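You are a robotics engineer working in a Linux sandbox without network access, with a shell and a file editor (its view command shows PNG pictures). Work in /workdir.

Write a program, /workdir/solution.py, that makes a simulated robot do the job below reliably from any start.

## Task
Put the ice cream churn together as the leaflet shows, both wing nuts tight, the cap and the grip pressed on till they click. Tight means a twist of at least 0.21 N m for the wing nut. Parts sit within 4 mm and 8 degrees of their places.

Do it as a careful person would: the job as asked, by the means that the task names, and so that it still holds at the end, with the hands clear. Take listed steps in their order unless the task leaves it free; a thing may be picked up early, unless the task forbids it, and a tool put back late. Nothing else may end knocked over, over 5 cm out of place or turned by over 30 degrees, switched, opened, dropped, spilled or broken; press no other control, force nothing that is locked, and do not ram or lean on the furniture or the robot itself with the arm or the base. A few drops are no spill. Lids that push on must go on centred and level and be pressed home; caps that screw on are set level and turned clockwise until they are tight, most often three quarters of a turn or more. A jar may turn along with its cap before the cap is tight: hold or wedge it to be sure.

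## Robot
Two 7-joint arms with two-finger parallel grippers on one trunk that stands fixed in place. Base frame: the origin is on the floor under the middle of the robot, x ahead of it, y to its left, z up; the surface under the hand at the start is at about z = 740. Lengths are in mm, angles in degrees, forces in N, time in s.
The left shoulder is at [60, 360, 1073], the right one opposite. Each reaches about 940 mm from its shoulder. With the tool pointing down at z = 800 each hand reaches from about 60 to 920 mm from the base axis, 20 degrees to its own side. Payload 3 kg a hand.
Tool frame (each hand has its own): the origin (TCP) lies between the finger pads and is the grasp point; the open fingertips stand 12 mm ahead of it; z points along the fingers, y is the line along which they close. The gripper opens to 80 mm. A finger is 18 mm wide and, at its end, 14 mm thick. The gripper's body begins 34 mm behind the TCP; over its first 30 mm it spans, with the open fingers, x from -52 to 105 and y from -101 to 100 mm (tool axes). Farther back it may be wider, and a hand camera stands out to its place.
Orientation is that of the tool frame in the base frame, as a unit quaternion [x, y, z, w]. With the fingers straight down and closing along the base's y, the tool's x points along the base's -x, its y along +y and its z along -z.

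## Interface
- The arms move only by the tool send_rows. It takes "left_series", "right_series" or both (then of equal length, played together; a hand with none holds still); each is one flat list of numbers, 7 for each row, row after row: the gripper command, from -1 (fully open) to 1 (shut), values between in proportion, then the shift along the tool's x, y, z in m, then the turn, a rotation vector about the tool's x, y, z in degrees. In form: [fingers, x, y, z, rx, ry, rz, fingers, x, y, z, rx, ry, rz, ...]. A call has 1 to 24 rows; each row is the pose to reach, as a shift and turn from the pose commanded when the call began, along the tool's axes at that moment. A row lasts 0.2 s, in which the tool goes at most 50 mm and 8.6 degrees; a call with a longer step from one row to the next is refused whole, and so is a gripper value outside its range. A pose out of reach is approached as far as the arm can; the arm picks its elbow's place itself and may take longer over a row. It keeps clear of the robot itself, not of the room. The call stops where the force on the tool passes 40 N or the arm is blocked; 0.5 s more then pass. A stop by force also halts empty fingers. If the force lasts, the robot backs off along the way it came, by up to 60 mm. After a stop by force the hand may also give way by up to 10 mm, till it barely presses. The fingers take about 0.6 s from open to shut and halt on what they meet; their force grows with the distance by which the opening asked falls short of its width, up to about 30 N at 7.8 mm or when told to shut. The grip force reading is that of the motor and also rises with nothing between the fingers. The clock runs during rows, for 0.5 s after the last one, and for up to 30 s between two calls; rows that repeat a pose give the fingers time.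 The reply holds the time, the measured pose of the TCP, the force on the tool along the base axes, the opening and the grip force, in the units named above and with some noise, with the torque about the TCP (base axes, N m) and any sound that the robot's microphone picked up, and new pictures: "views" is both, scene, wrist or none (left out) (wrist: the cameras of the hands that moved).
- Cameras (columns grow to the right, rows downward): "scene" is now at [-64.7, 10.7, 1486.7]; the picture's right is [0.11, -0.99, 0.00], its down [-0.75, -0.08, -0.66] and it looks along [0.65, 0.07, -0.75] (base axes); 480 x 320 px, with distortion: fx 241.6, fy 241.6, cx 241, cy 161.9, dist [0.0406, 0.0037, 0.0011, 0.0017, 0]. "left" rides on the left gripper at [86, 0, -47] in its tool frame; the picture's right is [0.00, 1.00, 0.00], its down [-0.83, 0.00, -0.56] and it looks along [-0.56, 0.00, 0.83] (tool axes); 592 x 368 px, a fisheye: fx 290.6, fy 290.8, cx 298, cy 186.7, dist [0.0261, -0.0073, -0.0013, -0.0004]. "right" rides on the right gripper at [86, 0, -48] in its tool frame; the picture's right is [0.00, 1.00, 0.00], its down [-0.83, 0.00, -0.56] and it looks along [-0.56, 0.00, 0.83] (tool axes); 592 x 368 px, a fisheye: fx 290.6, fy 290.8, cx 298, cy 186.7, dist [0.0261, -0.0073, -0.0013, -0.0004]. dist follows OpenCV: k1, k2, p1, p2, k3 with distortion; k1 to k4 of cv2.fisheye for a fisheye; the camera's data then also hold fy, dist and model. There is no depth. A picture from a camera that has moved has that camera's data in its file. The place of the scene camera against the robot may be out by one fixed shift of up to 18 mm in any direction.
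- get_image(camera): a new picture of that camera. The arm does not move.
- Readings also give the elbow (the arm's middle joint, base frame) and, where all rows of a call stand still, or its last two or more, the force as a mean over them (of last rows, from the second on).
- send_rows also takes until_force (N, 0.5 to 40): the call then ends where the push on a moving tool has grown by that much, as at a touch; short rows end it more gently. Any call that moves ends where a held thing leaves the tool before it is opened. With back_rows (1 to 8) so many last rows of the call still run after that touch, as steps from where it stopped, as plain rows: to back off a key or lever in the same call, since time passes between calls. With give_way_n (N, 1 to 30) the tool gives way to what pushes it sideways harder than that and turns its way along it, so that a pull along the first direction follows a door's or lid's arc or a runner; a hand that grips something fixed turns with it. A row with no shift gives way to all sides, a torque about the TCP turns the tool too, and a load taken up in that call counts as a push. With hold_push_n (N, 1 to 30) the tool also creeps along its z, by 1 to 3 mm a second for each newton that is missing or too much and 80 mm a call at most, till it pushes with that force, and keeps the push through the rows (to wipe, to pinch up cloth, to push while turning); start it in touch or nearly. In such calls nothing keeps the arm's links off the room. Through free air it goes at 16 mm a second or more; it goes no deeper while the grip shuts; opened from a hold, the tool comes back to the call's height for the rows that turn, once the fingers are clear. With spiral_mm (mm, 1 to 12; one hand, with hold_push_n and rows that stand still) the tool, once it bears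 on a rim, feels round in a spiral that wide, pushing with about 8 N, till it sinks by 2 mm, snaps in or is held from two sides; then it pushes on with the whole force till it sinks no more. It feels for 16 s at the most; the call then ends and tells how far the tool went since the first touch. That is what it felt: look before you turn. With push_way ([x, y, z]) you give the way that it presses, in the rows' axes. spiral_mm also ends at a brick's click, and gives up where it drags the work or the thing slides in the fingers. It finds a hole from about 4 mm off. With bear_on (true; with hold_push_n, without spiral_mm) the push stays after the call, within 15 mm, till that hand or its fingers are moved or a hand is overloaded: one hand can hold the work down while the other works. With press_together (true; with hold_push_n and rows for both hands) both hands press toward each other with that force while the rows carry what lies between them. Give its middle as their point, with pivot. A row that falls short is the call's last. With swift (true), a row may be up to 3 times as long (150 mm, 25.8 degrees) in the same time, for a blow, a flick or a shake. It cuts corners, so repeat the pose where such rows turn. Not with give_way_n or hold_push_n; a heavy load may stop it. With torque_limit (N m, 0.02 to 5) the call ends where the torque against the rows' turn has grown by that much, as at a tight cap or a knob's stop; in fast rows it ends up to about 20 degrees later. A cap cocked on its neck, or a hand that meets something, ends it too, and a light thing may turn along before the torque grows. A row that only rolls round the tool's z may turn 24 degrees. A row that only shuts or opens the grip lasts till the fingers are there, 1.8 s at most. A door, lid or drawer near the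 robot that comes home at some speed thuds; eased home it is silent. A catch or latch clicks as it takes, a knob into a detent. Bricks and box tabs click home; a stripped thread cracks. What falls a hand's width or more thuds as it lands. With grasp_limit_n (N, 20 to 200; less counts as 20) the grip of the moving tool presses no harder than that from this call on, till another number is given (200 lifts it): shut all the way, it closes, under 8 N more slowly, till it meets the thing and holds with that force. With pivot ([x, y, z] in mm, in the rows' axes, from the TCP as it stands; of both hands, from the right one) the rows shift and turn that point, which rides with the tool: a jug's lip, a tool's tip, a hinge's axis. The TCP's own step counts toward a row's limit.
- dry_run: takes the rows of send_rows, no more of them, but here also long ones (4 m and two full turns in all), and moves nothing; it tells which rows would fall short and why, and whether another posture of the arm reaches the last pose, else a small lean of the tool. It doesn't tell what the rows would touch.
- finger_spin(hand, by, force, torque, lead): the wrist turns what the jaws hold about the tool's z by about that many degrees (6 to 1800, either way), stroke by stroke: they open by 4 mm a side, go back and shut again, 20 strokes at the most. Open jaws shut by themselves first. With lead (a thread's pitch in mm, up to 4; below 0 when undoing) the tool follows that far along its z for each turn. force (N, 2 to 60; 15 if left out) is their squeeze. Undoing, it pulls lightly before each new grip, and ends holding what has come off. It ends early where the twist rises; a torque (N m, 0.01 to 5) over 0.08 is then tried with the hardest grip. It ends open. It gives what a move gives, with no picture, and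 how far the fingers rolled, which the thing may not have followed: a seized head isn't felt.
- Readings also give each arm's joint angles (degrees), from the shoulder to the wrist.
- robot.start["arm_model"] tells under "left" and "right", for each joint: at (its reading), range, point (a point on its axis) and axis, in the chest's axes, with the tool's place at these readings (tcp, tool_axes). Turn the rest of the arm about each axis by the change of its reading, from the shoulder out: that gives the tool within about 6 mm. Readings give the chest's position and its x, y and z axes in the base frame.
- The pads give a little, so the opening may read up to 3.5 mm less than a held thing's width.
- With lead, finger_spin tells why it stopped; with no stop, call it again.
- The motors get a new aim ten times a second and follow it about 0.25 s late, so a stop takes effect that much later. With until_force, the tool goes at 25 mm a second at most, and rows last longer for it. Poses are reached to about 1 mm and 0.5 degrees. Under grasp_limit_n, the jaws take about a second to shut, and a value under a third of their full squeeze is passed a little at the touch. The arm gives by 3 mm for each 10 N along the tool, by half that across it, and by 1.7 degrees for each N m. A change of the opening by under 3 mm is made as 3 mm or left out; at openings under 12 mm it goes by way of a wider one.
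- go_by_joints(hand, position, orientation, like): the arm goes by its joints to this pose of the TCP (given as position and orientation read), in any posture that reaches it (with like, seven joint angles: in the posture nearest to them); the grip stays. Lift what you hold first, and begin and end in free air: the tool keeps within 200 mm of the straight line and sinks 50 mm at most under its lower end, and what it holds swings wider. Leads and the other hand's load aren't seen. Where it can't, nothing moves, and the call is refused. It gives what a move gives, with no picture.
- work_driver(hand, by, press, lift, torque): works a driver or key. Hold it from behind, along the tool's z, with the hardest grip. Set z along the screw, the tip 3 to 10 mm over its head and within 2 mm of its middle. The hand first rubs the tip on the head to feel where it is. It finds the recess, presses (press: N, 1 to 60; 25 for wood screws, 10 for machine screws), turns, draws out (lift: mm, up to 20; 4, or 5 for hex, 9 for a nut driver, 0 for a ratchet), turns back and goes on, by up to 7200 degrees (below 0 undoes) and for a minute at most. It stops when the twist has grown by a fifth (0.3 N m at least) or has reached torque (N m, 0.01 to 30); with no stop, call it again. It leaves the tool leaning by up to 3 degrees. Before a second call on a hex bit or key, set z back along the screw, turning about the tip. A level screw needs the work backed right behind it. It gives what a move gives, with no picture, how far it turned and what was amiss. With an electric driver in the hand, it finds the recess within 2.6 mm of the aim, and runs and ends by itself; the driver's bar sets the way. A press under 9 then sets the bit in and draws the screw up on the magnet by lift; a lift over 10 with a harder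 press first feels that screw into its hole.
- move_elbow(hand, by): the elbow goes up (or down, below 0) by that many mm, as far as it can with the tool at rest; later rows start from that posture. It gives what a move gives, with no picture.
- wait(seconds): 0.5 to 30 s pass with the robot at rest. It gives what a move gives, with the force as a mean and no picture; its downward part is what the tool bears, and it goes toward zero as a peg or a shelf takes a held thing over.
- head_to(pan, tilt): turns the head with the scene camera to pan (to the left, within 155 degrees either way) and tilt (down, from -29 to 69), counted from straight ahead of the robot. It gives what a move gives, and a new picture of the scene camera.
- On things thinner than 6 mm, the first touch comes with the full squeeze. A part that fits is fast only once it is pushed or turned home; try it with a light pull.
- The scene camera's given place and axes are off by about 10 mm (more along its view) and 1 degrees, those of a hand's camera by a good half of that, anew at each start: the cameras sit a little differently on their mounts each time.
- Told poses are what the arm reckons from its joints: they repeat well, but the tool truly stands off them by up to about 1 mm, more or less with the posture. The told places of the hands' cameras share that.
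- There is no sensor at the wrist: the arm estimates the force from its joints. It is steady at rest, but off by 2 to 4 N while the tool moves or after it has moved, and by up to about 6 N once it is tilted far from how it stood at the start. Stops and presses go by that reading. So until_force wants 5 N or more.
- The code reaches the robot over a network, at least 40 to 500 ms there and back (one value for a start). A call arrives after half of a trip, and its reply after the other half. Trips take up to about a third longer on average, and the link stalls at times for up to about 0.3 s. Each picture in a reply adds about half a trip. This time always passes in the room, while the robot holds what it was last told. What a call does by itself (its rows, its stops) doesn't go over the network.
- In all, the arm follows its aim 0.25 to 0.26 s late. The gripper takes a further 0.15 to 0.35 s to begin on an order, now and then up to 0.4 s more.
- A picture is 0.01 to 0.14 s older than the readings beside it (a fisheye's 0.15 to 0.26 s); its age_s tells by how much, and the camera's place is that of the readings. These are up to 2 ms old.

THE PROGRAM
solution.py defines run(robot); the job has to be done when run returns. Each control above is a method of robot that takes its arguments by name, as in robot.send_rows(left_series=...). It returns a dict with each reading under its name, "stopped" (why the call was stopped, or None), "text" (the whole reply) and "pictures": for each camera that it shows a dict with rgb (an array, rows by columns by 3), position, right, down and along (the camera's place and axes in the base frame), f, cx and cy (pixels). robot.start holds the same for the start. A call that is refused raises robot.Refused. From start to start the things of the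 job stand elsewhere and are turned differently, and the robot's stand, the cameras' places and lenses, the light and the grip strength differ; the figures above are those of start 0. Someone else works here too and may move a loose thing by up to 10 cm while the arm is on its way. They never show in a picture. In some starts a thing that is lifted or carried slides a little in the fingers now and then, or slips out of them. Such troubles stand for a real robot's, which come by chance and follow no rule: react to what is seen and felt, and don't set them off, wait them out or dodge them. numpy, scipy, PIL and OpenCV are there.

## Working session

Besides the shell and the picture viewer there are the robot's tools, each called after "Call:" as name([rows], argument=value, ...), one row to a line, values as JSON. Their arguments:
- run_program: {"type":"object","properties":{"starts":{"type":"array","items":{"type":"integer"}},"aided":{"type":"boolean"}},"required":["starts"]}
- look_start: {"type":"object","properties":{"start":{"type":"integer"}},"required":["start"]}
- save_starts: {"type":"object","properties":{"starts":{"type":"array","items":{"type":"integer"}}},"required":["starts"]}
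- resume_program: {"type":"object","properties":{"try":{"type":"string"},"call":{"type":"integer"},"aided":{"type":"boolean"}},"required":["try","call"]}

Start 0 reads:
time_s: 0.0
left_position: [578.2, 270.9, 1121.2]
left_orientation: [0.0, 1.0, 0.0, 0.0]
left_contact_force: [0.0, 0.0, 0.0]
left_torque: [0.0, 0.0, 0.0]
left_grip_width: 80.1
left_grip_force: 0.1
left_joint angles: [5.0, -5.7, 4.6, 117.7, 0.5, 68.0, 9.4]
left_elbow: [110.0, 348.9, 1395.9]
right_position: [586.4, -237.4, 1091.6]
right_orientation: [0.001, 1.0, 0.0, 0.0]
right_contact_force: [0.0, 0.0, 0.0]
right_torque: [0.0, 0.0, 0.0]
right_grip_width: 80.1
right_grip_force: 0.1
right_joint angles: [8.2, -2.0, 4.9, 117.9, 0.2, 64.2, 13.0]
right_elbow: [129.0, -343.1, 1392.0]
chest position: [0.0, -0.1, 1072.9]
chest axes: [[1.0, -0.0004, 0.0], [0.0004, 1.0, 0.0], [0.0, 0.0, 1.0]]
head pan, tilt: [6.1, 48.9]
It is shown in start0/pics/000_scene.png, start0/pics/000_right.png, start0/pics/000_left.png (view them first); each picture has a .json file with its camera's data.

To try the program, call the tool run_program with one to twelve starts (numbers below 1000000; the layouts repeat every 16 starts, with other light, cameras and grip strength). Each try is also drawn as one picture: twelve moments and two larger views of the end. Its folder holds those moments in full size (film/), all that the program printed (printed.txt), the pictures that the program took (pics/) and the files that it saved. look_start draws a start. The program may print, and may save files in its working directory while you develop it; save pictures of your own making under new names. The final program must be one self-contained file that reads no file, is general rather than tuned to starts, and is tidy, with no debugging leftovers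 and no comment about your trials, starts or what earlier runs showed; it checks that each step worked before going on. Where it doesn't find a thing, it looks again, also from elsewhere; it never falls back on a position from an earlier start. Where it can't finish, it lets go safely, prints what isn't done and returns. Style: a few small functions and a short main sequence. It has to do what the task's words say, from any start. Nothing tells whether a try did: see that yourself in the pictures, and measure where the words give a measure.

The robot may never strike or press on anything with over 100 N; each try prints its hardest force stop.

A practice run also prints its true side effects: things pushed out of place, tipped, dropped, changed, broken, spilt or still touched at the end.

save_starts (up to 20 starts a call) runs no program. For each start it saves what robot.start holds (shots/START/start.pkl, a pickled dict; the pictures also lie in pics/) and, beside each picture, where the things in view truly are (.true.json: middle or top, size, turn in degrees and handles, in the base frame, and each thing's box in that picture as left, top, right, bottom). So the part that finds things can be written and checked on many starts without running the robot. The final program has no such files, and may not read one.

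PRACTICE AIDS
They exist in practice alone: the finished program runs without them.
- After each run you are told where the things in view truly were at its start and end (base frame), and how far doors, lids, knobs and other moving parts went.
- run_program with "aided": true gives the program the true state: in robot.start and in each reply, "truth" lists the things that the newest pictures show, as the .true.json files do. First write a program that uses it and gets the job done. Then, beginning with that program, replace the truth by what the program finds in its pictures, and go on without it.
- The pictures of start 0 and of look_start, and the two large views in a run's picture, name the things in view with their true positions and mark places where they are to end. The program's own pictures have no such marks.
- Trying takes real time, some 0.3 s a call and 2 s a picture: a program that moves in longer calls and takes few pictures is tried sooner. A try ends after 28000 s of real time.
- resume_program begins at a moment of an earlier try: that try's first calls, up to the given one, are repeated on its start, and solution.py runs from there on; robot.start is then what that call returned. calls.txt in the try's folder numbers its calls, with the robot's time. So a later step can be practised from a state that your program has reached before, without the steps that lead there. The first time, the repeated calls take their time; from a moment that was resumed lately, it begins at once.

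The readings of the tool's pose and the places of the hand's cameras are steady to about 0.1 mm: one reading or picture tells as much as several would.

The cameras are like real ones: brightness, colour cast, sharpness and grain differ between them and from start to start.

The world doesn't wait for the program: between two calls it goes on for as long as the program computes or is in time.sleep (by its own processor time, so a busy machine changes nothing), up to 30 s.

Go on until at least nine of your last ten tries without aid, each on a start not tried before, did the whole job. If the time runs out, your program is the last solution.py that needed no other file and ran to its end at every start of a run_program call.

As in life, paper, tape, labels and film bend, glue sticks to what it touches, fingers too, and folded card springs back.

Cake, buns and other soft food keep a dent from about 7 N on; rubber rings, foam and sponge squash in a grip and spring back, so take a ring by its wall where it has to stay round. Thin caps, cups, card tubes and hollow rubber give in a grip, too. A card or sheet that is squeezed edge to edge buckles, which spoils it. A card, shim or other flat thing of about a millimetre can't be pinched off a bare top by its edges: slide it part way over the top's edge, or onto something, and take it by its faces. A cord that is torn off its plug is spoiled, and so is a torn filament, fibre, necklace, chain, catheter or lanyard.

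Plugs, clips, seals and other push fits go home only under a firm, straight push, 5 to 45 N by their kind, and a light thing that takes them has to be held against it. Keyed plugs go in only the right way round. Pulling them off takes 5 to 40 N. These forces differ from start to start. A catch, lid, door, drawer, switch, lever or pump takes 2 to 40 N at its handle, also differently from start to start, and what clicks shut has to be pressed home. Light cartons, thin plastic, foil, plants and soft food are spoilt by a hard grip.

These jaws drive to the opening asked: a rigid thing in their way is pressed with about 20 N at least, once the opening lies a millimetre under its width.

```bash
cd /workdir; ls -laR . | head -50; cat start0/pics/*.json; nproc; free -g; python3 -c "import cv2, numpy, scipy; print(cv2.__version__, numpy.__version__, scipy.__version__)"
```

```text
.:
total 16
drwxr-xr-x  4 agent agent 4096 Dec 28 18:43 .
drwxr-xr-x 22 root  root  4096 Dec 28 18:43 ..
drwxr-xr-x  2 agent agent 4096 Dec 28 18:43 pics
drwxr-xr-x  3 agent agent 4096 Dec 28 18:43 start0

./pics:
total 8
drwxr-xr-x 2 agent agent 4096 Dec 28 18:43 .
drwxr-xr-x 4 agent agent 4096 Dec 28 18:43 ..

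./start0:
total 12
drwxr-xr-x 3 agent agent 4096 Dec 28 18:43 .
drwxr-xr-x 4 agent agent 4096 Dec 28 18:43 ..
drwxr-xr-x 2 agent agent 4096 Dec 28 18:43 pics

./start0/pics:
total 832
drwxr-xr-x 2 agent agent   4096 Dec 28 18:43 .
drwxr-xr-x 3 agent agent   4096 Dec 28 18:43 ..
-rw-r--r-- 1 agent agent    273 Jan  1  1970 000_left.json
-rw-r--r-- 1 agent agent 298738 Jan  1  1970 000_left.png
-rw-r--r-- 1 agent agent    268 Jan  1  1970 000_right.json
-rw-r--r-- 1 agent agent 296932 Jan  1  1970 000_right.png
-rw-r--r-- 1 agent agent    272 Jan  1  1970 000_scene.json
-rw-r--r-- 1 agent agent 231067 Jan  1  1970 000_scene.png
{"position": [492.2, 270.5, 1168.0], "right": [-0.0009, 1.0, -0.0013], "down": [0.8274, 0.0014, 0.5617], "along": [0.5617, -0.0005, -0.8274], "f": 290.6, "cx": 298.0, "cy": 186.7, "fy": 290.8, "dist": [0.0261, -0.0073, -0.0013, -0.0004], "model": "fisheye", "age_s": 0.231}{"position": [500.7, -236.1, 1138.6], "right": [0.0, 1.0, -0.0008], "down": [0.8277, 0.0004, 0.561], "along": [0.561, -0.0006, -0.8278], "f": 290.6, "cx": 298.0, "cy": 186.7, "fy": 290.8, "dist": [0.0261, -0.0073, -0.0013, -0.0004], "model": "fisheye", "age_s": 0.226}{"position": [-64.7, 10.7, 1486.7], "right": [0.1059, -0.9944, 0.0], "down": [-0.7489, -0.0798, -0.6579], "along": [0.6542, 0.0697, -0.7531], "f": 241.6, "cx": 241.0, "cy": 161.9, "fy": 241.6, "dist": [0.0406, 0.0037, 0.0011, 0.0017, 0], "model": "radial", "age_s": 0.037}2
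               total        used        free      shared  buff/cache   available
Mem:               3           0           3           0           0           3
Swap:              0           0           0
4.12.0 2.3.5 1.16.1
```

View /workdir/start0/pics/000_scene.png

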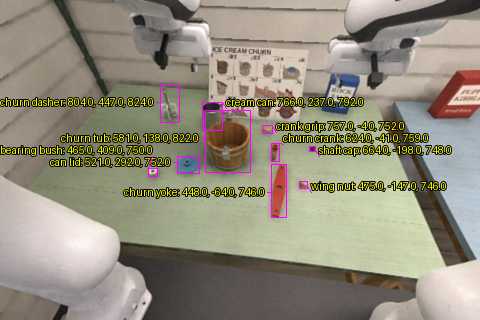

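View /workdir/start0/pics/000_right.png

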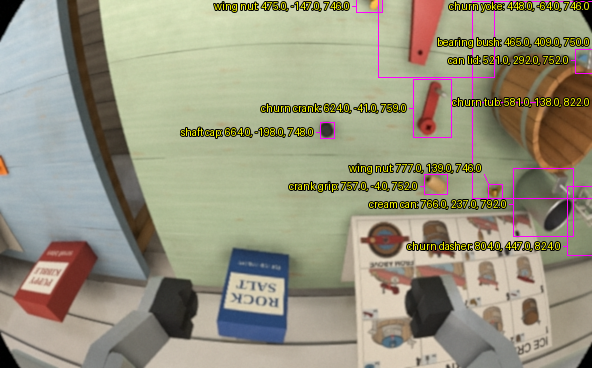

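View /workdir/start0/pics/000_left.png

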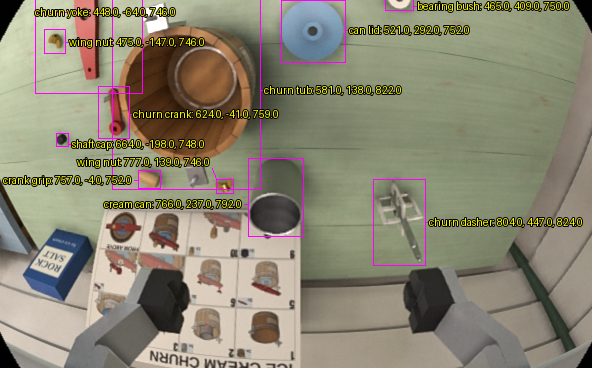

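Call:
save_starts(starts=[0,1,2,3,4,5,6,7,8,9,10,11,12,13,14,15])

```text
shots/0: start.pkl, pics/000_scene.true.json, pics/000_right.true.json, pics/000_left.true.json
shots/1: start.pkl, pics/000_scene.true.json, pics/000_right.true.json, pics/000_left.true.json
shots/2: start.pkl, pics/000_scene.true.json, pics/000_right.true.json, pics/000_left.true.json
shots/3: start.pkl, pics/000_scene.true.json, pics/000_right.true.json, pics/000_left.true.json
shots/4: start.pkl, pics/000_scene.true.json, pics/000_right.true.json, pics/000_left.true.json
shots/5: start.pkl, pics/000_scene.true.json, pics/000_right.true.json, pics/000_left.true.json
shots/6: start.pkl, pics/000_scene.true.json, pics/000_right.true.json, pics/000_left.true.json
shots/7: start.pkl, pics/000_scene.true.json, pics/000_right.true.json, pics/000_left.true.json
shots/8: start.pkl, pics/000_scene.true.json, pics/000_right.true.json, pics/000_left.true.json
shots/9: start.pkl, pics/000_scene.true.json, pics/000_right.true.json, pics/000_left.true.json
shots/10: start.pkl, pics/000_scene.true.json, pics/000_right.true.json, pics/000_left.true.json
shots/11: start.pkl, pics/000_scene.true.json, pics/000_right.true.json, pics/000_left.true.json
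shots/12: start.pkl, pics/000_scene.true.json, pics/000_right.true.json, pics/000_left.true.json
shots/13: start.pkl, pics/000_scene.true.json, pics/000_right.true.json, pics/000_left.true.json
shots/14: start.pkl, pics/000_scene.true.json, pics/000_right.true.json, pics/000_left.true.json
shots/15: start.pkl, pics/000_scene.true.json, pics/000_right.true.json, pics/000_left.true.json
```

Call:
look_start(start=1)

```text
time_s: 0.0
left_position: [578.3, 236.3, 1033.6]
left_orientation: [0.001, 1.0, 0.0, 0.0]
left_contact_force: [0.0, 0.0, 0.0]
left_torque: [0.0, 0.0, 0.0]
left_grip_width: 80.0
left_grip_force: 0.1
left_joint angles: [8.4, -0.3, 5.0, 124.6, 0.0, 55.6, 13.3]
left_elbow: [139.0, 341.1, 1389.0]
right_position: [536.7, -267.4, 1050.9]
right_orientation: [0.001, 1.0, 0.0, 0.0]
right_contact_force: [0.0, 0.0, 0.0]
right_torque: [0.0, 0.0, 0.0]
right_grip_width: 80.0
right_grip_force: 0.0
right_joint angles: [6.3, -9.3, 4.6, 132.2, 0.9, 57.0, 10.4]
right_elbow: [89.0, -350.0, 1398.1]
chest position: [0.1, -0.1, 1073.1]
chest axes: [[1.0, -0.0004, 0.0], [0.0004, 1.0, 0.0], [0.0, 0.0, 1.0]]
head pan, tilt: [0.5, 46.6]
pictures: runs/002_start1/pics/000_scene.png, runs/002_start1/pics/000_right.png, runs/002_start1/pics/000_left.png
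```

```bash
cd /workdir; ls shots/0 shots/0/pics; cat shots/0/pics/000_scene.true.json; echo; python3 -c "
import pickle
d=pickle.load(open('shots/0/start.pkl','rb'))
for k,v in d.items():
    if k=='pictures':
        for c,p in v.items(): print(c,{a:(b if a!='rgb' else b.shape) for a,b in p.items()})
    else: print(k,':',v)
"
```

```text
shots/0:
pics
start.pkl

shots/0/pics:
000_left.json
000_left.png
000_left.true.json
000_right.json
000_right.png
000_right.true.json
000_scene.json
000_scene.png
000_scene.true.json
{"time_s": 0.0, "things": [{"name": "churn tub", "centre": [581.0, 138.0, 822.0], "size": [216.0, 164.0, 164.0], "yaw": -175.0, "tilt": 0, "foot_top_z": [740.0, 904.0], "box": [205, 110, 250, 172]}, {"name": "cream can", "centre": [766.0, 237.0, 792.0], "size": [80.0, 80.0, 105.0], "yaw": 77.0, "tilt": 0, "foot_top_z": [740.0, 845.0], "box": [202, 102, 222, 130]}, {"name": "churn dasher", "centre": [804.0, 447.0, 824.0], "size": [70.0, 70.0, 168.0], "yaw": 100.0, "tilt": 0, "foot_top_z": [740.0, 908.0], "box": [160, 85, 179, 122]}, {"name": "can lid", "centre": [521.0, 292.0, 752.0], "size": [86.0, 82.0, 24.0], "yaw": -179.0, "tilt": 0, "foot_top_z": [740.0, 764.0], "box": [177, 156, 199, 173]}, {"name": "churn yoke", "centre": [448.0, -64.0, 746.0], "size": [224.0, 44.0, 12.0], "yaw": 175.0, "tilt": 0, "foot_top_z": [740.0, 752.0], "box": [271, 164, 286, 217]}, {"name": "bearing bush", "centre": [465.0, 409.0, 750.0], "size": [32.0, 30.0, 20.0], "yaw": -143.0, "tilt": 0, "foot_top_z": [740.0, 760.0], "box": [148, 168, 157, 176]}, {"name": "churn crank", "centre": [624.0, -41.0, 759.0], "size": [82.0, 26.0, 38.0], "yaw": 174.0, "tilt": 0, "foot_top_z": [740.0, 778.0], "box": [271, 143, 279, 161]}, {"name": "wing nut", "centre": [777.0, 139.0, 746.0], "size":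 [33.0, 15.0, 20.0], "yaw": -74.0, "tilt": 100, "foot_top_z": [737.0, 756.0]}, {"name": "wing nut", "centre": [475.0, -147.0, 746.0], "size": [33.0, 15.0, 20.0], "yaw": 52.0, "tilt": 100, "foot_top_z": [737.0, 756.0], "box": [299, 181, 307, 188]}, {"name": "shaft cap", "centre": [664.0, -198.0, 748.0], "size": [20.0, 20.0, 17.0], "yaw": 162.0, "tilt": 0, "foot_top_z": [740.0, 757.0], "box": [309, 146, 315, 151]}, {"name": "crank grip", "centre": [757.0, -4.0, 752.0], "size": [25.0, 25.0, 40.0], "yaw": -120.0, "tilt": 90, "foot_top_z": [740.0, 765.0], "box": [262, 125, 272, 133]}]}
stopped : None
text : time_s: 0.0
left_position: [578.2, 270.9, 1121.2]
left_orientation: [0.0, 1.0, 0.0, 0.0]
left_contact_force: [0.0, 0.0, 0.0]
left_torque: [0.0, 0.0, 0.0]
left_grip_width: 80.1
left_grip_force: 0.1
left_joint angles: [5.0, -5.7, 4.6, 117.7, 0.5, 68.0, 9.4]
left_elbow: [110.0, 348.9, 1395.9]
right_position: [586.4, -237.4, 1091.6]
right_orientation: [0.001, 1.0, 0.0, 0.0]
right_contact_force: [0.0, 0.0, 0.0]
right_torque: [0.0, 0.0, 0.0]
right_grip_width: 80.1
right_grip_force: 0.1
right_joint angles: [8.2, -2.0, 4.9, 117.9, 0.2, 64.2, 13.0]
right_elbow: [129.0, -343.1, 1392.0]
chest position: [0.0, -0.1, 1072.9]
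chest axes: [[1.0, -0.0004, 0.0], [0.0004, 1.0, 0.0], [0.0, 0.0, 1.0]]
head pan, tilt: [6.1, 48.9]
time_s : 0.0
left_position : [578.2, 270.9, 1121.2]
left_orientation : [0.0, 1.0, 0.0, 0.0]
left_contact_force : [0.0, 0.0, 0.0]
left_torque : [0.0, 0.0, 0.0]
left_grip_width : 80.1
left_grip_force : 0.1
left_joint angles : [5.0, -5.7, 4.6, 117.7, 0.5, 68.0, 9.4]
left_elbow : [110.0, 348.9, 1395.9]
right_position : [586.4, -237.4, 1091.6]
right_orientation : [0.001, 1.0, 0.0, 0.0]
right_contact_force : [0.0, 0.0, 0.0]
right_torque : [0.0, 0.0, 0.0]
right_grip_width : 80.1
right_grip_force : 0.1
right_joint angles : [8.2, -2.0, 4.9, 117.9, 0.2, 64.2, 13.0]
right_elbow : [129.0, -343.1, 1392.0]
chest position : [0.0, -0.1, 1072.9]
chest axes : [[1.0, -0.0004, 0.0], [0.0004, 1.0, 0.0], [0.0, 0.0, 1.0]]
head pan, tilt : [6.1, 48.9]
scene {'position': array([ -64.7,   10.7, 1486.7]), 'right': array([ 0.1059, -0.9944,  0.    ]), 'down': array([-0.7489, -0.0798, -0.6579]), 'along': array([ 0.6542,  0.0697, -0.7531]), 'f': 241.6, 'cx': 241.0, 'cy': 161.9, 'fy': 241.6, 'dist': array([0.0406, 0.0037, 0.0011, 0.0017, 0.    ]), 'model': 'radial', 'age_s': 0.037, 'rgb': (320, 480, 3)}
right {'position': array([ 500.7, -236.1, 1138.6]), 'right': array([ 0.e+00,  1.e+00, -8.e-04]), 'down': array([8.277e-01, 4.000e-04, 5.610e-01]), 'along': array([ 5.610e-01, -6.000e-04, -8.278e-01]), 'f': 290.6, 'cx': 298.0, 'cy': 186.7, 'fy': 290.8, 'dist': array([ 0.0261, -0.0073, -0.0013, -0.0004]), 'model': 'fisheye', 'age_s': 0.226, 'rgb': (368, 592, 3)}
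left {'position': array([ 492.2,  270.5, 1168. ]), 'right': array([-9.0e-04,  1.0e+00, -1.3e-03]), 'down': array([0.8274, 0.0014, 0.5617]), 'along': array([ 5.617e-01, -5.000e-04, -8.274e-01]), 'f': 290.6, 'cx': 298.0, 'cy': 186.7, 'fy': 290.8, 'dist': array([ 0.0261, -0.0073, -0.0013, -0.0004]), 'model': 'fisheye', 'age_s': 0.231, 'rgb': (368, 592, 3)}
arm_model : {'left': {'at': [4.95, -5.73, 4.6, 117.72, 0.52, 67.99, 9.38], 'range': [[-164.0, 164.0], [-99.0, 99.0], [-164.0, 164.0], [6.0, 174.0], [-164.0, 164.0], [-33.0, 179.0], [-209.0, 119.0]], 'point': [[60.0, 360.0, 0.0], [60.0, 360.0, 0.0], [28.6, 362.7, 314.4], [109.5, 349.1, 322.6], [491.2, 285.5, 255.2], [491.2, 285.5, 255.2], [578.0, 271.2, 148.3]], 'axis': [[0.0, 0.0, -1.0], [0.0863, 0.9963, 0.0], [0.0995, -0.0086, -0.995], [0.1656, 0.9862, 0.008], [-0.9148, 0.1506, 0.3747], [0.1623, 0.9867, -0.0003], [-0.0001, 0.0004, 1.0]], 'slides': [False, False, False, False, False, False, False], 'tcp': [578.0, 271.1, 48.3], 'tool_axes': [[-1.0, -0.0006, -0.0001], [-0.0006, 1.0, -0.0004], [0.0001, -0.0004, -1.0]]}, 'right': {'at': [8.22, -2.04, 4.86, 117.86, 0.21, 64.2, 13.01], 'range': [[-164.0, 164.0], [-99.0, 99.0], [-164.0, 164.0], [6.0, 174.0], [-164.0, 164.0], [-33.0, 179.0], [-209.0, 119.0]], 'point': [[60.0, -360.0, 0.0], [60.0, -360.0, 0.0], [48.8, -361.6, 315.8], [129.2, -343.0, 318.7], [500.9, -256.9, 225.7], [500.9, -256.9, 225.7], [586.6, -237.2, 118.6]], 'axis': [[0.0, 0.0, 1.0], [-0.1429, 0.9897, 0.0], [-0.0353, -0.0051, 0.9994], [-0.2261, 0.9741, -0.003], [0.8771, 0.2023, -0.4357], [-0.2246, 0.9745, 0.0002], [-0.0006, 0.0001, -1.0]], 'slides': [False, False, False, False, False, False, False], 'tcp': [586.5, -237.1, 18.6], 'tool_axes': [[-1.0, 0.0005, 0.0006], [0.0005, 1.0, 0.0001], [-0.0006, 0.0001, -1.0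]]}}
```

```bash
cd /workdir; python3 -c "
from PIL import Image
W=Image.new('RGB',(480*4,320*4))
for i in range(16):
    W.paste(Image.open(f'shots/{i}/pics/000_scene.png'),((i%4)*480,(i//4)*320))
W.save('/tmp/all.png')
"
```

```text
(no output)
```

View /tmp/all.png

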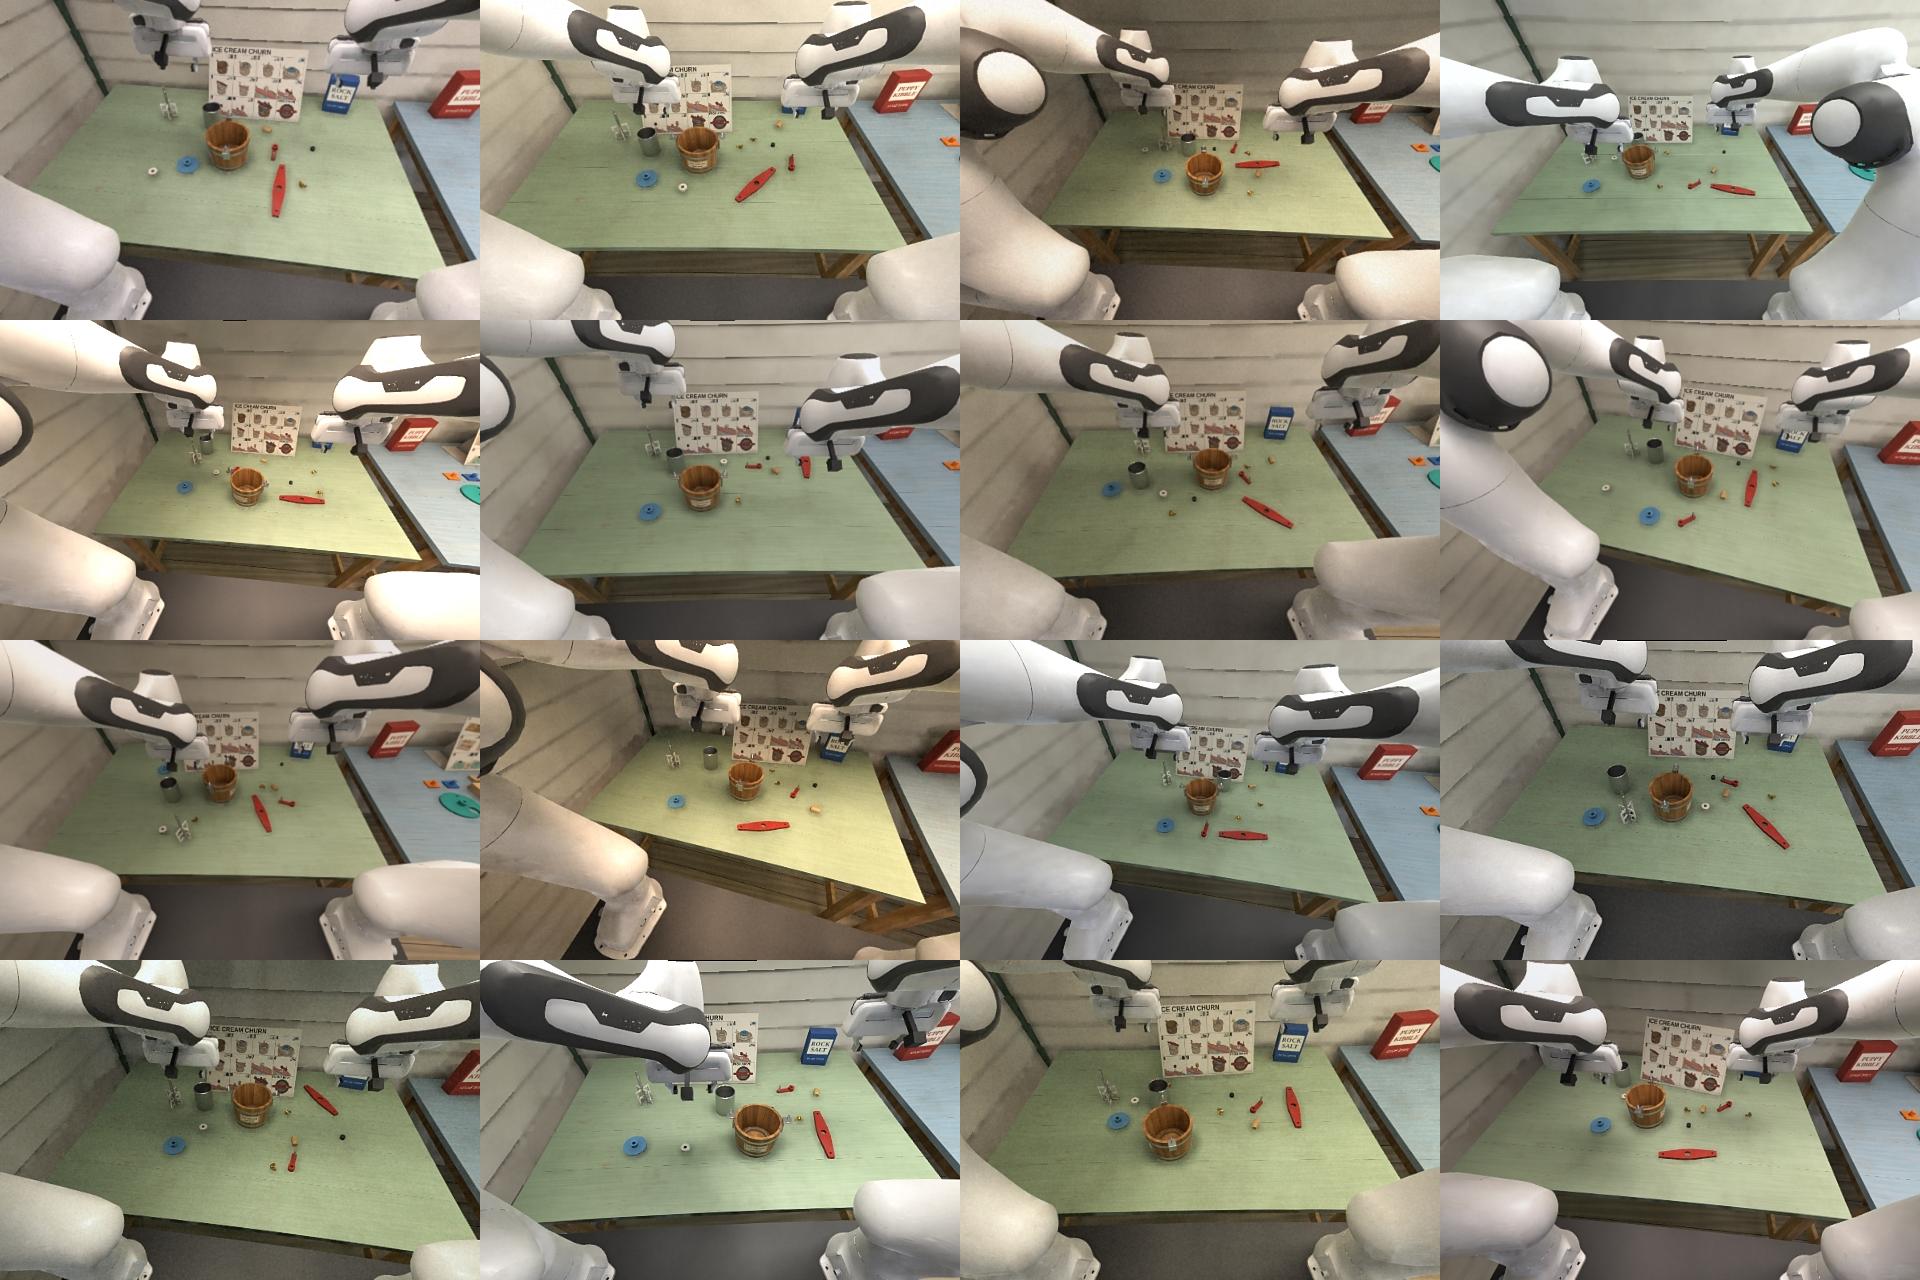

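```bash
cd /workdir; python3 -c "
import json,pickle
for i in range(16):
    d=pickle.load(open(f'shots/{i}/start.pkl','rb'))
    print('start',i,d['left_position'],d['right_position'],d['chest position'],d['head pan, tilt'], d['pictures']['scene']['position'], d['pictures']['scene']['f'],d['pictures']['left']['f'],d['pictures']['left']['rgb'].shape)
    t=json.load(open(f'shots/{i}/pics/000_scene.true.json'))['things']
    print('   '+'; '.join(f\"{x['name'].split()[-1]} {int(x['centre'][0])},{int(x['centre'][1])},{int(x['centre'][2])} y{int(x['yaw'])}\"+(f\" t{x['tilt']}\" if x['tilt'] else '') for x in t))
"
python3 -c "
import json
S={}
for i in range(16):
  for c in ['scene','left','right']:
    for x in json.load(open(f'/workdir/shots/{i}/pics/000_{c}.true.json'))['things']:
        S.setdefault(x['name'],set()).add((tuple(x['size']),x['tilt'],tuple(x['foot_top_z']), tuple(sorted(x.keys()))))
for k,v in S.items(): print(k,set(a[:3] for a in v), set(a[3] for a in v))
"
```

```text
start 0 [578.2, 270.9, 1121.2] [586.4, -237.4, 1091.6] [0.0, -0.1, 1072.9] [6.1, 48.9] [ -64.7   10.7 1486.7] 241.6 290.6 (368, 592, 3)
   tub 581,138,822 y-175; can 766,237,792 y77; dasher 804,447,824 y100; lid 521,292,752 y-179; yoke 448,-64,746 y175; bush 465,409,750 y-143; crank 624,-41,759 y174; nut 777,139,746 y-74 t100; nut 475,-147,746 y52 t100; cap 664,-198,748 y162; grip 757,-4,752 y-120 t90
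start 1 [578.3, 236.3, 1033.6] [536.7, -267.4, 1050.9] [0.1, -0.1, 1073.1] [0.5, 46.6] [-6.1200e+01  9.0000e-01  1.4907e+03] 236.5 290.6 (368, 592, 3)
   tub 626,102,822 y-90; can 689,321,792 y-168; dasher 775,468,824 y-63; lid 525,304,752 y95; yoke 502,-129,746 y-45; bush 475,156,750 y-13; crank 614,-287,759 y-11; nut 766,-139,746 y83 t100; nut 715,-74,746 y106 t100; cap 727,-225,748 y-30; grip 870,-275,752 y155 t90; leaflet 904,175,873 y-86
start 2 [648.0, 240.0, 1044.5] [483.5, -269.1, 1058.3] [-0.1, 0.1, 1073.1] [2.4, 46.1] [ -60.7    4.3 1491.6] 194.8 290.6 (368, 592, 3)
   tub 521,21,822 y-177; can 735,110,792 y38; dasher 760,243,824 y-149; lid 558,226,752 y131; yoke 650,-248,746 y-85; bush 730,350,750 y133; crank 772,-141,759 y-21; nut 470,-187,746 y-46 t100; nut 731,-209,746 y-126 t100; cap 763,-29,748 y-14; grip 579,-239,752 y157 t90; leaflet 946,35,873 y-91
start 3 [466.0, 246.0, 1099.0] [662.4, -222.2, 1056.0] [-0.1, -0.1, 1072.9] [-0.1, 42.9] [-5.6800e+01 -1.0000e-01  1.4975e+03] 188.5 290.6 (368, 592, 3)
   tub 715,212,822 y-85; can 914,255,792 y168; dasher 795,524,824 y-131; lid 597,453,752 y-2; yoke 571,-283,746 y-103; bush 807,385,750 y95; crank 602,-90,759 y-58; nut 871,73,746 y-127 t100; nut 591,96,746 y73 t100; cap 877,-294,748 y47; grip 705,-204,752 y143 t90
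start 4 [560.3, 216.3, 1095.2] [466.5, -278.9, 1123.0] [0.0, -0.1, 1073.1] [4.7, 45.3] [ -60.     8.6 1493.1] 180.4 290.6 (368, 592, 3)
   tub 560,18,822 y-115; can 923,301,792 y103; dasher 805,345,824 y84; lid 587,355,752 y-158; yoke 554,-264,746 y88; bush 708,205,750 y32; crank 746,110,759 y113; nut 771,-367,746 y-66 t100; nut 609,-365,746 y-89 t100; cap 672,-223,748 y-47; grip 849,-73,752 y-108 t90
start 5 [650.8, 198.8, 1124.6] [452.1, -292.1, 1036.8] [0.1, 0.1, 1073.1] [-1.0, 46.2] [ -60.8   -1.7 1491.5] 220.2 290.6 (368, 592, 3)
   tub 560,68,822 y-88; can 748,197,792 y-3; dasher 867,331,824 y-150; lid 490,276,752 y122; yoke 788,-437,746 y-12; bush 787,-29,750 y160; crank 761,-174,759 y87; nut 704,86,746 y6 t100; nut 544,-86,746 y0 t100; cap 825,-256,748 y11; grip 720,-274,752 y37 t90
start 6 [554.2, 140.5, 1058.2] [511.6, -448.6, 1100.0] [-0.1, 0.2, 1073.0] [-2.6, 48.1] [ -63.2   -4.5 1488.2] 211.3 290.6 (368, 592, 3)
   tub 624,-81,822 y-90; can 609,250,792 y-107; dasher 840,272,824 y-176; lid 574,378,752 y38; yoke 426,-297,746 y-131; bush 531,140,750 y-84; crank 621,-242,759 y-152; nut 432,98,746 y45 t100; nut 698,-266,746 y63 t100; cap 503,3,748 y18; grip 733,-395,752 y5 t90
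start 7 [580.3, 274.4, 1029.8] [625.0, -241.4, 1029.6] [0.1, 0.0, 1073.0] [13.5, 48.6] [ -66.5   23.4 1487.2] 209.9 290.6 (368, 592, 3)
   tub 560,122,822 y-177; can 700,349,792 y118; dasher 705,480,824 y21; lid 355,263,752 y-59; yoke 612,-139,746 y173; bush 444,504,750 y-44; crank 369,109,759 y-45; nut 771,-240,746 y78 t100; nut 657,-246,746 y-44 t100; cap 760,-72,748 y-19; grip 531,-19,752 y3 t90; packet 950,-320,825 y-99; leaflet 914,69,873 y-94
start 8 [489.0, 206.0, 1030.3] [461.7, -239.4, 1122.0] [0.1, -0.1, 1073.0] [1.3, 49.7] [ -65.3    2.3 1485.3] 190.9 290.6 (368, 592, 3)
   tub 620,97,822 y-21; can 583,334,792 y68; dasher 361,236,824 y-21; lid 789,432,752 y-140; yoke 495,-103,746 y-164; bush 385,332,750 y-90; crank 554,-232,759 y72; nut 445,205,746 y139 t100; nut 664,-118,746 y-98 t100; cap 854,-246,748 y-28; grip 654,-180,752 y36 t90
start 9 [519.0, 242.2, 1130.2] [644.4, -169.9, 1073.0] [0.0, -0.0, 1073.0] [14.7, 48.9] [ -67.4   25.4 1486.8] 195.5 290.6 (368, 592, 3)
   tub 650,118,822 y174; can 802,343,792 y148; dasher 749,546,824 y98; lid 493,422,752 y53; yoke 457,-1,746 y109; bush 849,134,750 y-8; crank 699,-128,759 y-20; nut 747,-40,746 y147 t100; nut 840,0,746 y84 t100; cap 776,-223,748 y-24; grip 604,-215,752 y-100 t90
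start 10 [495.5, 232.7, 1118.2] [491.2, -177.5, 1109.6] [-0.1, -0.1, 1072.9] [8.1, 47.3] [ -63.2   14.4 1489.4] 192.0 290.6 (368, 592, 3)
   tub 619,113,822 y-81; can 779,7,792 y100; dasher 769,345,824 y71; lid 456,266,752 y85; yoke 456,-108,746 y95; bush 800,170,750 y42; crank 463,69,759 y-7; nut 671,-199,746 y69 t100; nut 558,-84,746 y-94 t100; grip 810,-158,752 y119 t90
start 11 [496.9, 244.1, 1127.6] [520.8, -154.9, 1076.2] [-0.0, 0.0, 1073.1] [6.4, 50.7] [ -67.2   10.9 1483.7] 230.1 290.6 (368, 592, 3)
   tub 500,122,822 y-4; can 585,359,792 y-135; dasher 426,281,824 y160; lid 419,423,752 y-153; yoke 454,-241,746 y-142; bush 513,-13,750 y-162; crank 672,-113,759 y71; nut 604,-287,746 y78 t100; nut 680,106,746 y53 t100; cap 695,-41,748 y49; grip 595,-97,752 y167 t90
start 12 [500.7, 243.0, 1077.0] [512.0, -245.0, 1073.7] [0.0, 0.1, 1073.1] [6.7, 47.3] [ -62.8   11.8 1489.5] 235.2 290.6 (368, 592, 3)
   tub 671,53,822 y-92; can 718,271,792 y-116; dasher 714,408,824 y169; lid 472,338,752 y79; yoke 817,-258,746 y-147; bush 573,245,750 y95; crank 451,-120,759 y-13; nut 421,-49,746 y9 t100; nut 711,-107,746 y-39 t100; cap 594,-322,748 y-60; grip 545,-129,752 y8 t90
start 13 [407.8, 47.6, 1057.6] [476.7, -429.8, 1119.2] [0.2, -0.0, 1072.9] [-3.2, 48.7] [ -64.2   -5.5 1487. ] 226.8 290.6 (368, 592, 3)
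   tub 456,-152,822 y-99; can 630,-49,792 y-176; dasher 700,299,824 y-126; lid 456,299,752 y108; yoke 482,-420,746 y176; bush 431,108,750 y36; crank 737,-330,759 y100; nut 753,19,746 y-146 t100; nut 556,-347,746 y-97 t100; cap 617,-247,748 y-72; grip 703,-461,752 y161 t90
start 14 [665.0, 217.2, 1070.0] [579.9, -287.1, 1106.2] [0.0, -0.1, 1072.9] [0.6, 49.5] [-6.5100e+01  1.1000e+00  1.4856e+03] 243.1 290.6 (368, 592, 3)
   tub 441,109,822 y-167; can 645,164,792 y-133; dasher 677,379,824 y95; lid 552,323,752 y11; yoke 620,-377,746 y-4; bush 655,273,750 y-118; crank 621,-230,759 y-40; nut 597,-80,746 y-166 t100; nut 764,144,746 y-139 t100; cap 690,-134,748 y171; grip 520,-207,752 y158 t90; leaflet 923,-32,873 y-86
start 15 [442.1, 305.6, 1075.3] [562.4, -194.7, 1032.9] [0.2, -0.0, 1073.0] [5.6, 47.5] [ -62.9    9.9 1489.2] 234.4 290.6 (368, 592, 3)
   tub 621,193,822 y-5; can 842,359,792 y92; dasher 877,497,824 y132; lid 547,382,752 y-169; yoke 436,5,746 y-83; bush 727,321,750 y165; crank 717,-146,759 y130; nut 678,-254,746 y133 t100; nut 681,25,746 y40 t100; cap 586,11,748 y149; grip 682,-48,752 y172 t90
churn tub {((216.0, 164.0, 164.0), 0, (740.0, 904.0))} {('box', 'centre', 'foot_top_z', 'name', 'size', 'tilt', 'yaw')}
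cream can {((80.0, 80.0, 105.0), 0, (740.0, 845.0))} {('box', 'centre', 'foot_top_z', 'name', 'size', 'tilt', 'yaw')}
churn dasher {((70.0, 70.0, 168.0), 0, (740.0, 908.0))} {('box', 'centre', 'foot_top_z', 'name', 'size', 'tilt', 'yaw')}
can lid {((86.0, 82.0, 24.0), 0, (740.0, 764.0))} {('box', 'centre', 'foot_top_z', 'name', 'size', 'tilt', 'yaw'), ('centre', 'foot_top_z', 'name', 'size', 'tilt', 'yaw')}
churn yoke {((224.0, 44.0, 12.0), 0, (740.0, 752.0))} {('box', 'centre', 'foot_top_z', 'name', 'size', 'tilt', 'yaw')}
bearing bush {((32.0, 30.0, 20.0), 0, (740.0, 760.0))} {('box', 'centre', 'foot_top_z', 'name', 'size', 'tilt', 'yaw'), ('centre', 'foot_top_z', 'name', 'size', 'tilt', 'yaw')}
churn crank {((82.0, 26.0, 38.0), 0, (740.0, 778.0))} {('box', 'centre', 'foot_top_z', 'name', 'size', 'tilt', 'yaw')}
wing nut {((33.0, 15.0, 20.0), 100, (737.0, 756.0))} {('box', 'centre', 'foot_top_z', 'name', 'size', 'tilt', 'yaw'), ('centre', 'foot_top_z', 'name', 'size', 'tilt', 'yaw')}
shaft cap {((20.0, 20.0, 17.0), 0, (740.0, 757.0))} {('box', 'centre', 'foot_top_z', 'name', 'size', 'tilt', 'yaw'), ('centre', 'foot_top_z', 'name', 'size', 'tilt', 'yaw')}
crank grip {((25.0, 25.0, 40.0), 90, (740.0, 765.0))} {('box', 'centre', 'foot_top_z', 'name', 'size', 'tilt', 'yaw'), ('centre', 'foot_top_z', 'name', 'size', 'tilt', 'yaw')}
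leaflet {((420.0, 193.0, 265.0), 0, (740.0, 1005.0))} {('box', 'centre', 'foot_top_z', 'name', 'size', 'tilt', 'yaw')}
rock salt packet {((115.0, 55.0, 170.0), 0, (740.0, 910.0))} {('box', 'centre', 'foot_top_z', 'name', 'size', 'tilt', 'yaw')}
```

```bash
mkdir -p /workdir/dev && cd /workdir/dev && cat > lib0.py <<'EOF'
import numpy as np, cv2, pickle, math
from scipy.spatial.transform import Rotation as Rot

CAM_POS = np.array([86., 0, -47.5])
CAM_ALONG = np.array([-0.56, 0, 0.83]); CAM_ALONG /= np.linalg.norm(CAM_ALONG)

def down(yaw=0., pitch=0., roll=0.):
    """tool pointing down; yaw about base z; pitch>0 leans the fingers ahead"""
    R0 = np.diag([-1., 1, -1])
    return Rot.from_euler('z', yaw, degrees=True).as_matrix() @ Rot.from_euler('y', -pitch, degrees=True).as_matrix() @ Rot.from_euler('x', roll, degrees=True).as_matrix() @ R0

class Arm:
    def __init__(s, robot, side):
        s.r = robot; s.side = side; s.g = -1.
        s.take(robot.start)
        w = robot.start[side + '_grip_width']
        s.g = -1. if w > 79 else 1.
    def take(s, rep):
        s.rep = rep
        s.p = np.array(rep[s.side + '_position'], float)
        s.R = Rot.from_quat(rep[s.side + '_orientation']).as_matrix()
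        s.f = np.array(rep[s.side + '_contact_force'], float)
        s.t = np.array(rep[s.side + '_torque'], float)
        s.w = rep[s.side + '_grip_width']
        s.q = np.array(rep[s.side + '_joint angles'])
    def rows(s, p, R, step=40., ang=8., n=None):
        d = s.R.T @ (np.asarray(p, float) - s.p)
        rv = Rot.from_matrix(s.R.T @ R).as_rotvec(degrees=True)
        n = n or max(1, int(math.ceil(max(np.linalg.norm(d) / step, np.linalg.norm(rv) / ang))))
        return d, rv, n
    def move(s, p=None, R=None, g=None, step=40., ang=8., hold=0, **kw):
        p = s.p.copy() if p is None else p
        R = s.R.copy() if R is None else R
        if g is not None: s.g = g
        while True:
            d, rv, n = s.rows(p, R, step, ang)
            m = min(n, 24 - hold)
            rows = []
            for i in list(range(1, m + 1)) + [m] * hold:
                rows += [s.g] + list(d * i / n / 1000) + list(rv * i / n)
            k = dict(kw)
            if m < n: k.pop('views', None)
            rep = s.r.send_rows(**{s.side + '_series': [float(x) for x in rows]}, **k)
            s.take(rep)
            if m == n or rep['stopped']:
                if rep['stopped']: print('STOPPED', rep['stopped'])
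                return rep
    def grip(s, width=None, **kw):
        s.g = 1. if width is None else 1 - width / 40.
        rep = s.r.send_rows(**{s.side + '_series': [s.g, 0, 0, 0, 0, 0, 0]}, **kw)
        s.take(rep); return rep
    def look_at(s, target, dist, yaw=0., pitch=0., roll=0.):
        R = down(yaw, pitch, roll)
        p = np.asarray(target, float) - R @ CAM_ALONG * dist - R @ CAM_POS
        s.move(p, R, hold=1)
        return s.snap()
    def snap(s):
        rep = s.r.get_image(camera=s.side)
        return rep['pictures'][s.side]

def truth(rep):
    T = {}
    for t in rep['truth'] if isinstance(rep['truth'], list) else rep['truth']['things']:
        T.setdefault(t['name'], []).append(t)
    return T
EOF
cat > e1.py <<'EOF'
def run(robot):
    print(robot.start['truth'])
    L = Arm(robot, 'left'); Rr = Arm(robot, 'right')
    Rr.move([450, -420, 1100], down())
    for y in (170, 60, -50):
        for z in (930, 830):
            L.look_at([920 + (z-873)*0.4, y, z], 190 if z > 900 else 190, pitch=20 if z>900 else 10)
            print(L.p, L.q)
    rep = robot.get_image(camera='scene')
    print(rep['text']); print(rep.keys())
    print(rep['truth'])
EOF
cat lib0.py e1.py > ../solution.py; python3 - <<'EOF'
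import json
for c in ['left','right']:
    for x in json.load(open(f'/workdir/shots/0/pics/000_{c}.true.json'))['things']:
        if x['name'] in('leaflet','rock salt packet'): print(x)
import numpy as np
exec(open('/workdir/dev/lib0.py').read())
for z,p in ((930,20),(830,10)):
    R=down(0,p); print(np.array([920+(z-873)*.4,60,z])-R@CAM_ALONG*190-R@CAM_POS, R@CAM_ALONG)
EOF
```

```text
[ 886.13169058   60.         1026.43742914] [ 0.80909385  0.         -0.58767945]
[863.73879336  60.         934.81267656] [ 0.69475243  0.         -0.71924896]
```

```bash
cd /workdir/dev && cat > e1.py <<'EOF'
def run(robot):
    print(robot.start['truth'])
    L = Arm(robot, 'left'); Rr = Arm(robot, 'right')
    Rr.move([450, -420, 1100], down())
    L.look_at([880, 60, 880], 400, pitch=20)
    rep = robot.get_image(camera='left')
    print(rep['text']); print(rep.keys())
    print(rep['truth'])
    for y in (170, 60, -50):
        for x, z in ((910, 930), (870, 820)):
            L.look_at([x, y, z], 240, pitch=25 if z>900 else 8)
            print(L.p, L.q)
EOF
cat lib0.py e1.py > ../solution.py
```

```text
(no output)
```

Call:
run_program(starts=[0], aided=true)

```text
start 0: the program ran to its end; ended at 15 s after 16 calls; force stops 0; side effects: none; picture: runs/003_start0/film.png
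truly, at the start (base frame, mm): churn tub middle [581.0, 138.0, 822.0], turned -175.0 degrees; cream can middle [766.0, 237.0, 792.0], turned 77.0 degrees; churn dasher middle [804.0, 447.0, 824.0], turned 100.0 degrees; can lid middle [521.0, 292.0, 752.0], turned -179.0 degrees; churn yoke middle [448.0, -64.0, 746.0], turned 175.0 degrees; bearing bush middle [465.0, 409.0, 750.0], turned -143.0 degrees; churn crank middle [624.0, -41.0, 759.0], turned 174.0 degrees; wing nut middle [777.0, 139.0, 746.0], turned -74.0 degrees; wing nut middle [475.0, -147.0, 746.0], turned 52.0 degrees; shaft cap middle [664.0, -198.0, 748.0], turned 162.0 degrees; crank grip middle [757.0, -4.0, 752.0], turned -120.0 degrees
truly, at the end (base frame, mm): churn tub middle [581.0, 138.0, 822.0], turned -175.0 degrees; cream can middle [766.0, 237.0, 792.0], turned 77.0 degrees; churn dasher middle [804.0, 447.0, 824.0], turned 100.0 degrees; can lid middle [521.0, 292.0, 752.0], turned -179.0 degrees; churn yoke middle [448.0, -64.0, 746.0], turned 175.0 degrees; bearing bush middle [465.0, 409.0, 750.0], turned -143.0 degrees; churn crank middle [624.0, -41.0, 759.0], turned 174.0 degrees; wing nut middle [777.0, 139.0, 746.0], turned -74.0 degrees; wing nut middle [475.0, -147.0, 746.0], turned 52.0 degrees; shaft cap middle [664.0, -198.0, 748.0], turned 162.0 degrees; crank grip middle [757.0, -4.0, 752.0], turned -120.0 degrees; leaflet middle [928.0, 63.0, 873.0], turned -90.0 degrees; rock salt packet middle [950.0, -320.0, 825.0], turned -99.0 degrees
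, 20.0], 'yaw': 52.0, 'tilt': 100, 'foot_top_z': [737.0, 756.0]}, {'name': 'shaft cap', 'centre': [664.0, -198.0, 748.0], 'size': [20.0, 20.0, 17.0], 'yaw': 162.0, 'tilt': 0, 'foot_top_z': [740.0, 757.0]}, {'name': 'crank grip', 'centre': [757.0, -4.0, 752.0], 'size': [25.0, 25.0, 40.0], 'yaw': -120.0, 'tilt': 90, 'foot_top_z': [740.0, 765.0]}]
taken
dict_keys(['stopped', 'text', 'taken', 'truth', 'pictures'])
[{'name': 'churn tub', 'centre': [581.0, 138.0, 822.0], 'size': [216.0, 164.0, 164.0], 'yaw': -175.0, 'tilt': 0, 'foot_top_z': [740.0, 904.0]}, {'name': 'cream can', 'centre': [766.0, 237.0, 792.0], 'size': [80.0, 80.0, 105.0], 'yaw': 77.0, 'tilt': 0, 'foot_top_z': [740.0, 845.0]}, {'name': 'churn dasher', 'centre': [804.0, 447.0, 824.0], 'size': [70.0, 70.0, 168.0], 'yaw': 100.0, 'tilt': 0, 'foot_top_z': [740.0, 908.0]}, {'name': 'can lid', 'centre': [521.0, 292.0, 752.0], 'size': [86.0, 82.0, 24.0], 'yaw': -179.0, 'tilt': 0, 'foot_top_z': [740.0, 764.0]}, {'name': 'churn yoke', 'centre': [448.0, -64.0, 746.0], 'size': [224.0, 44.0, 12.0], 'yaw': 175.0, 'tilt': 0, 'foot_top_z': [740.0, 752.0]}, {'name': 'bearing bush', 'centre': [465.0, 409.0, 750.0], 'size': [32.0, 30.0, 20.0], 'yaw': -143.0, 'tilt': 0, 'foot_top_z': [740.0, 760.0]}, {'name': 'churn crank', 'centre': [624.0, -41.0, 759.0], 'size': [82.0, 26.0, 38.0], 'yaw': 174.0, 'tilt': 0, 'foot_top_z': [740.0, 778.0]}, {'name': 'wing nut', 'centre': [777.0, 139.0, 746.0], 'size': [33.0, 15.0, 20.0], 'yaw': -74.0, 'tilt': 100, 'foot_top_z': [737.0, 756.0]}, {'name': 'wing nut', 'centre': [475.0, -147.0, 746.0], 'size': [33.0, 15.0, 20.0], 'yaw': 52.0, 'tilt': 100, 'foot_top_z': [737.0, 756.0]}, {'name': 'shaft cap', 'centre': [664.0, -198.0, 748.0], 'size': [20.0, 20.0, 17.0], 'yaw': 162.0, 'tilt': 0, 'foot_top_z':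 [740.0, 757.0]}, {'name': 'crank grip', 'centre': [757.0, -4.0, 752.0], 'size': [25.0, 25.0, 40.0], 'yaw': -120.0, 'tilt': 90, 'foot_top_z': [740.0, 765.0]}, {'name': 'leaflet', 'centre': [928.0, 63.0, 873.0], 'size': [420.0, 193.0, 265.0], 'yaw': -90.0, 'tilt': 0, 'foot_top_z': [740.0, 1005.0]}]
[ 801.7  171.4 1047.8] [  8.1  29.    8.5  89.2 -16.9  39.   25.6]
[802.1 169.4 962.7] [  7.   41.8  10.8  75.6 -10.8  55.5  20. ]
[ 801.5   59.5 1047.3] [ 18.3  36.5   7.   76.8 -19.6  45.2  34.3]
[801.4  60.7 962.6] [ 16.7  50.8  10.1  59.6 -12.3  62.9  27.5]
[ 802.3  -51.2 1046.7] [ 28.5  52.    5.5  49.8 -20.   58.2  38.4]
[ 801.5  -48.8 1003.5] [ 29.2  66.6   5.1  26.9 -13.4  72.8  33.2]
```

```bash
cd /workdir; ls runs/003_start0 runs/003_start0/pics; cat runs/003_start0/calls.txt; cat runs/003_start0/pics/*3*.json; python3 -c "
from PIL import Image
import glob
fs=sorted(glob.glob('runs/003_start0/pics/*_left.png'))
print(fs)
im=Image.open(fs[1]).rotate(180); im.resize((im.width*3,im.height*3),Image.LANCZOS).save('/tmp/a.png')
"
```

```text
runs/003_start0:
calls.txt
film
film.png
pics
printed.txt
solution.py

runs/003_start0/pics:
000_left.json
000_left.png
000_right.json
000_right.png
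000_scene.json
000_scene.png
003_left.json
003_left.png
004_left.json
004_left.png
007_left.json
007_left.png
009_left.json
009_left.png
011_left.json
011_left.png
013_left.json
013_left.png
016_left.json
016_left.png
018_left.json
018_left.png
1 1.8 s send_rows
2 4.0 s send_rows
3 4.1 s get_image
4 4.2 s get_image
5 6.3 s send_rows
6 6.4 s get_image
7 7.8 s send_rows
8 8.0 s get_image
9 9.6 s send_rows
10 9.7 s get_image
11 11.2 s send_rows
12 11.3 s get_image
13 13.0 s send_rows
14 13.1 s get_image
15 14.3 s send_rows
16 14.4 s get_image
{"position": [556.9, 60.2, 1114.7], "right": [0.0026, 1.0, -0.0036], "down": [0.5867, 0.0014, 0.8098], "along": [0.8098, -0.0042, -0.5867], "f": 290.6, "cx": 298.0, "cy": 186.7, "fy": 290.8, "dist": [0.0261, -0.0073, -0.0013, -0.0004], "model": "fisheye", "age_s": 0.212}{"position": [709.6, 60.2, 997.0], "right": [-0.0011, 1.0, -0.0023], "down": [0.7395, 0.0024, 0.6733], "along": [0.6733, -0.0009, -0.7395], "f": 290.6, "cx": 298.0, "cy": 186.7, "fy": 290.8, "dist": [0.0261, -0.0073, -0.0013, -0.0004], "model": "fisheye", "age_s": 0.232}['runs/003_start0/pics/000_left.png', 'runs/003_start0/pics/003_left.png', 'runs/003_start0/pics/004_left.png', 'runs/003_start0/pics/007_left.png', 'runs/003_start0/pics/009_left.png', 'runs/003_start0/pics/011_left.png', 'runs/003_start0/pics/013_left.png', 'runs/003_start0/pics/016_left.png', 'runs/003_start0/pics/018_left.png']
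```

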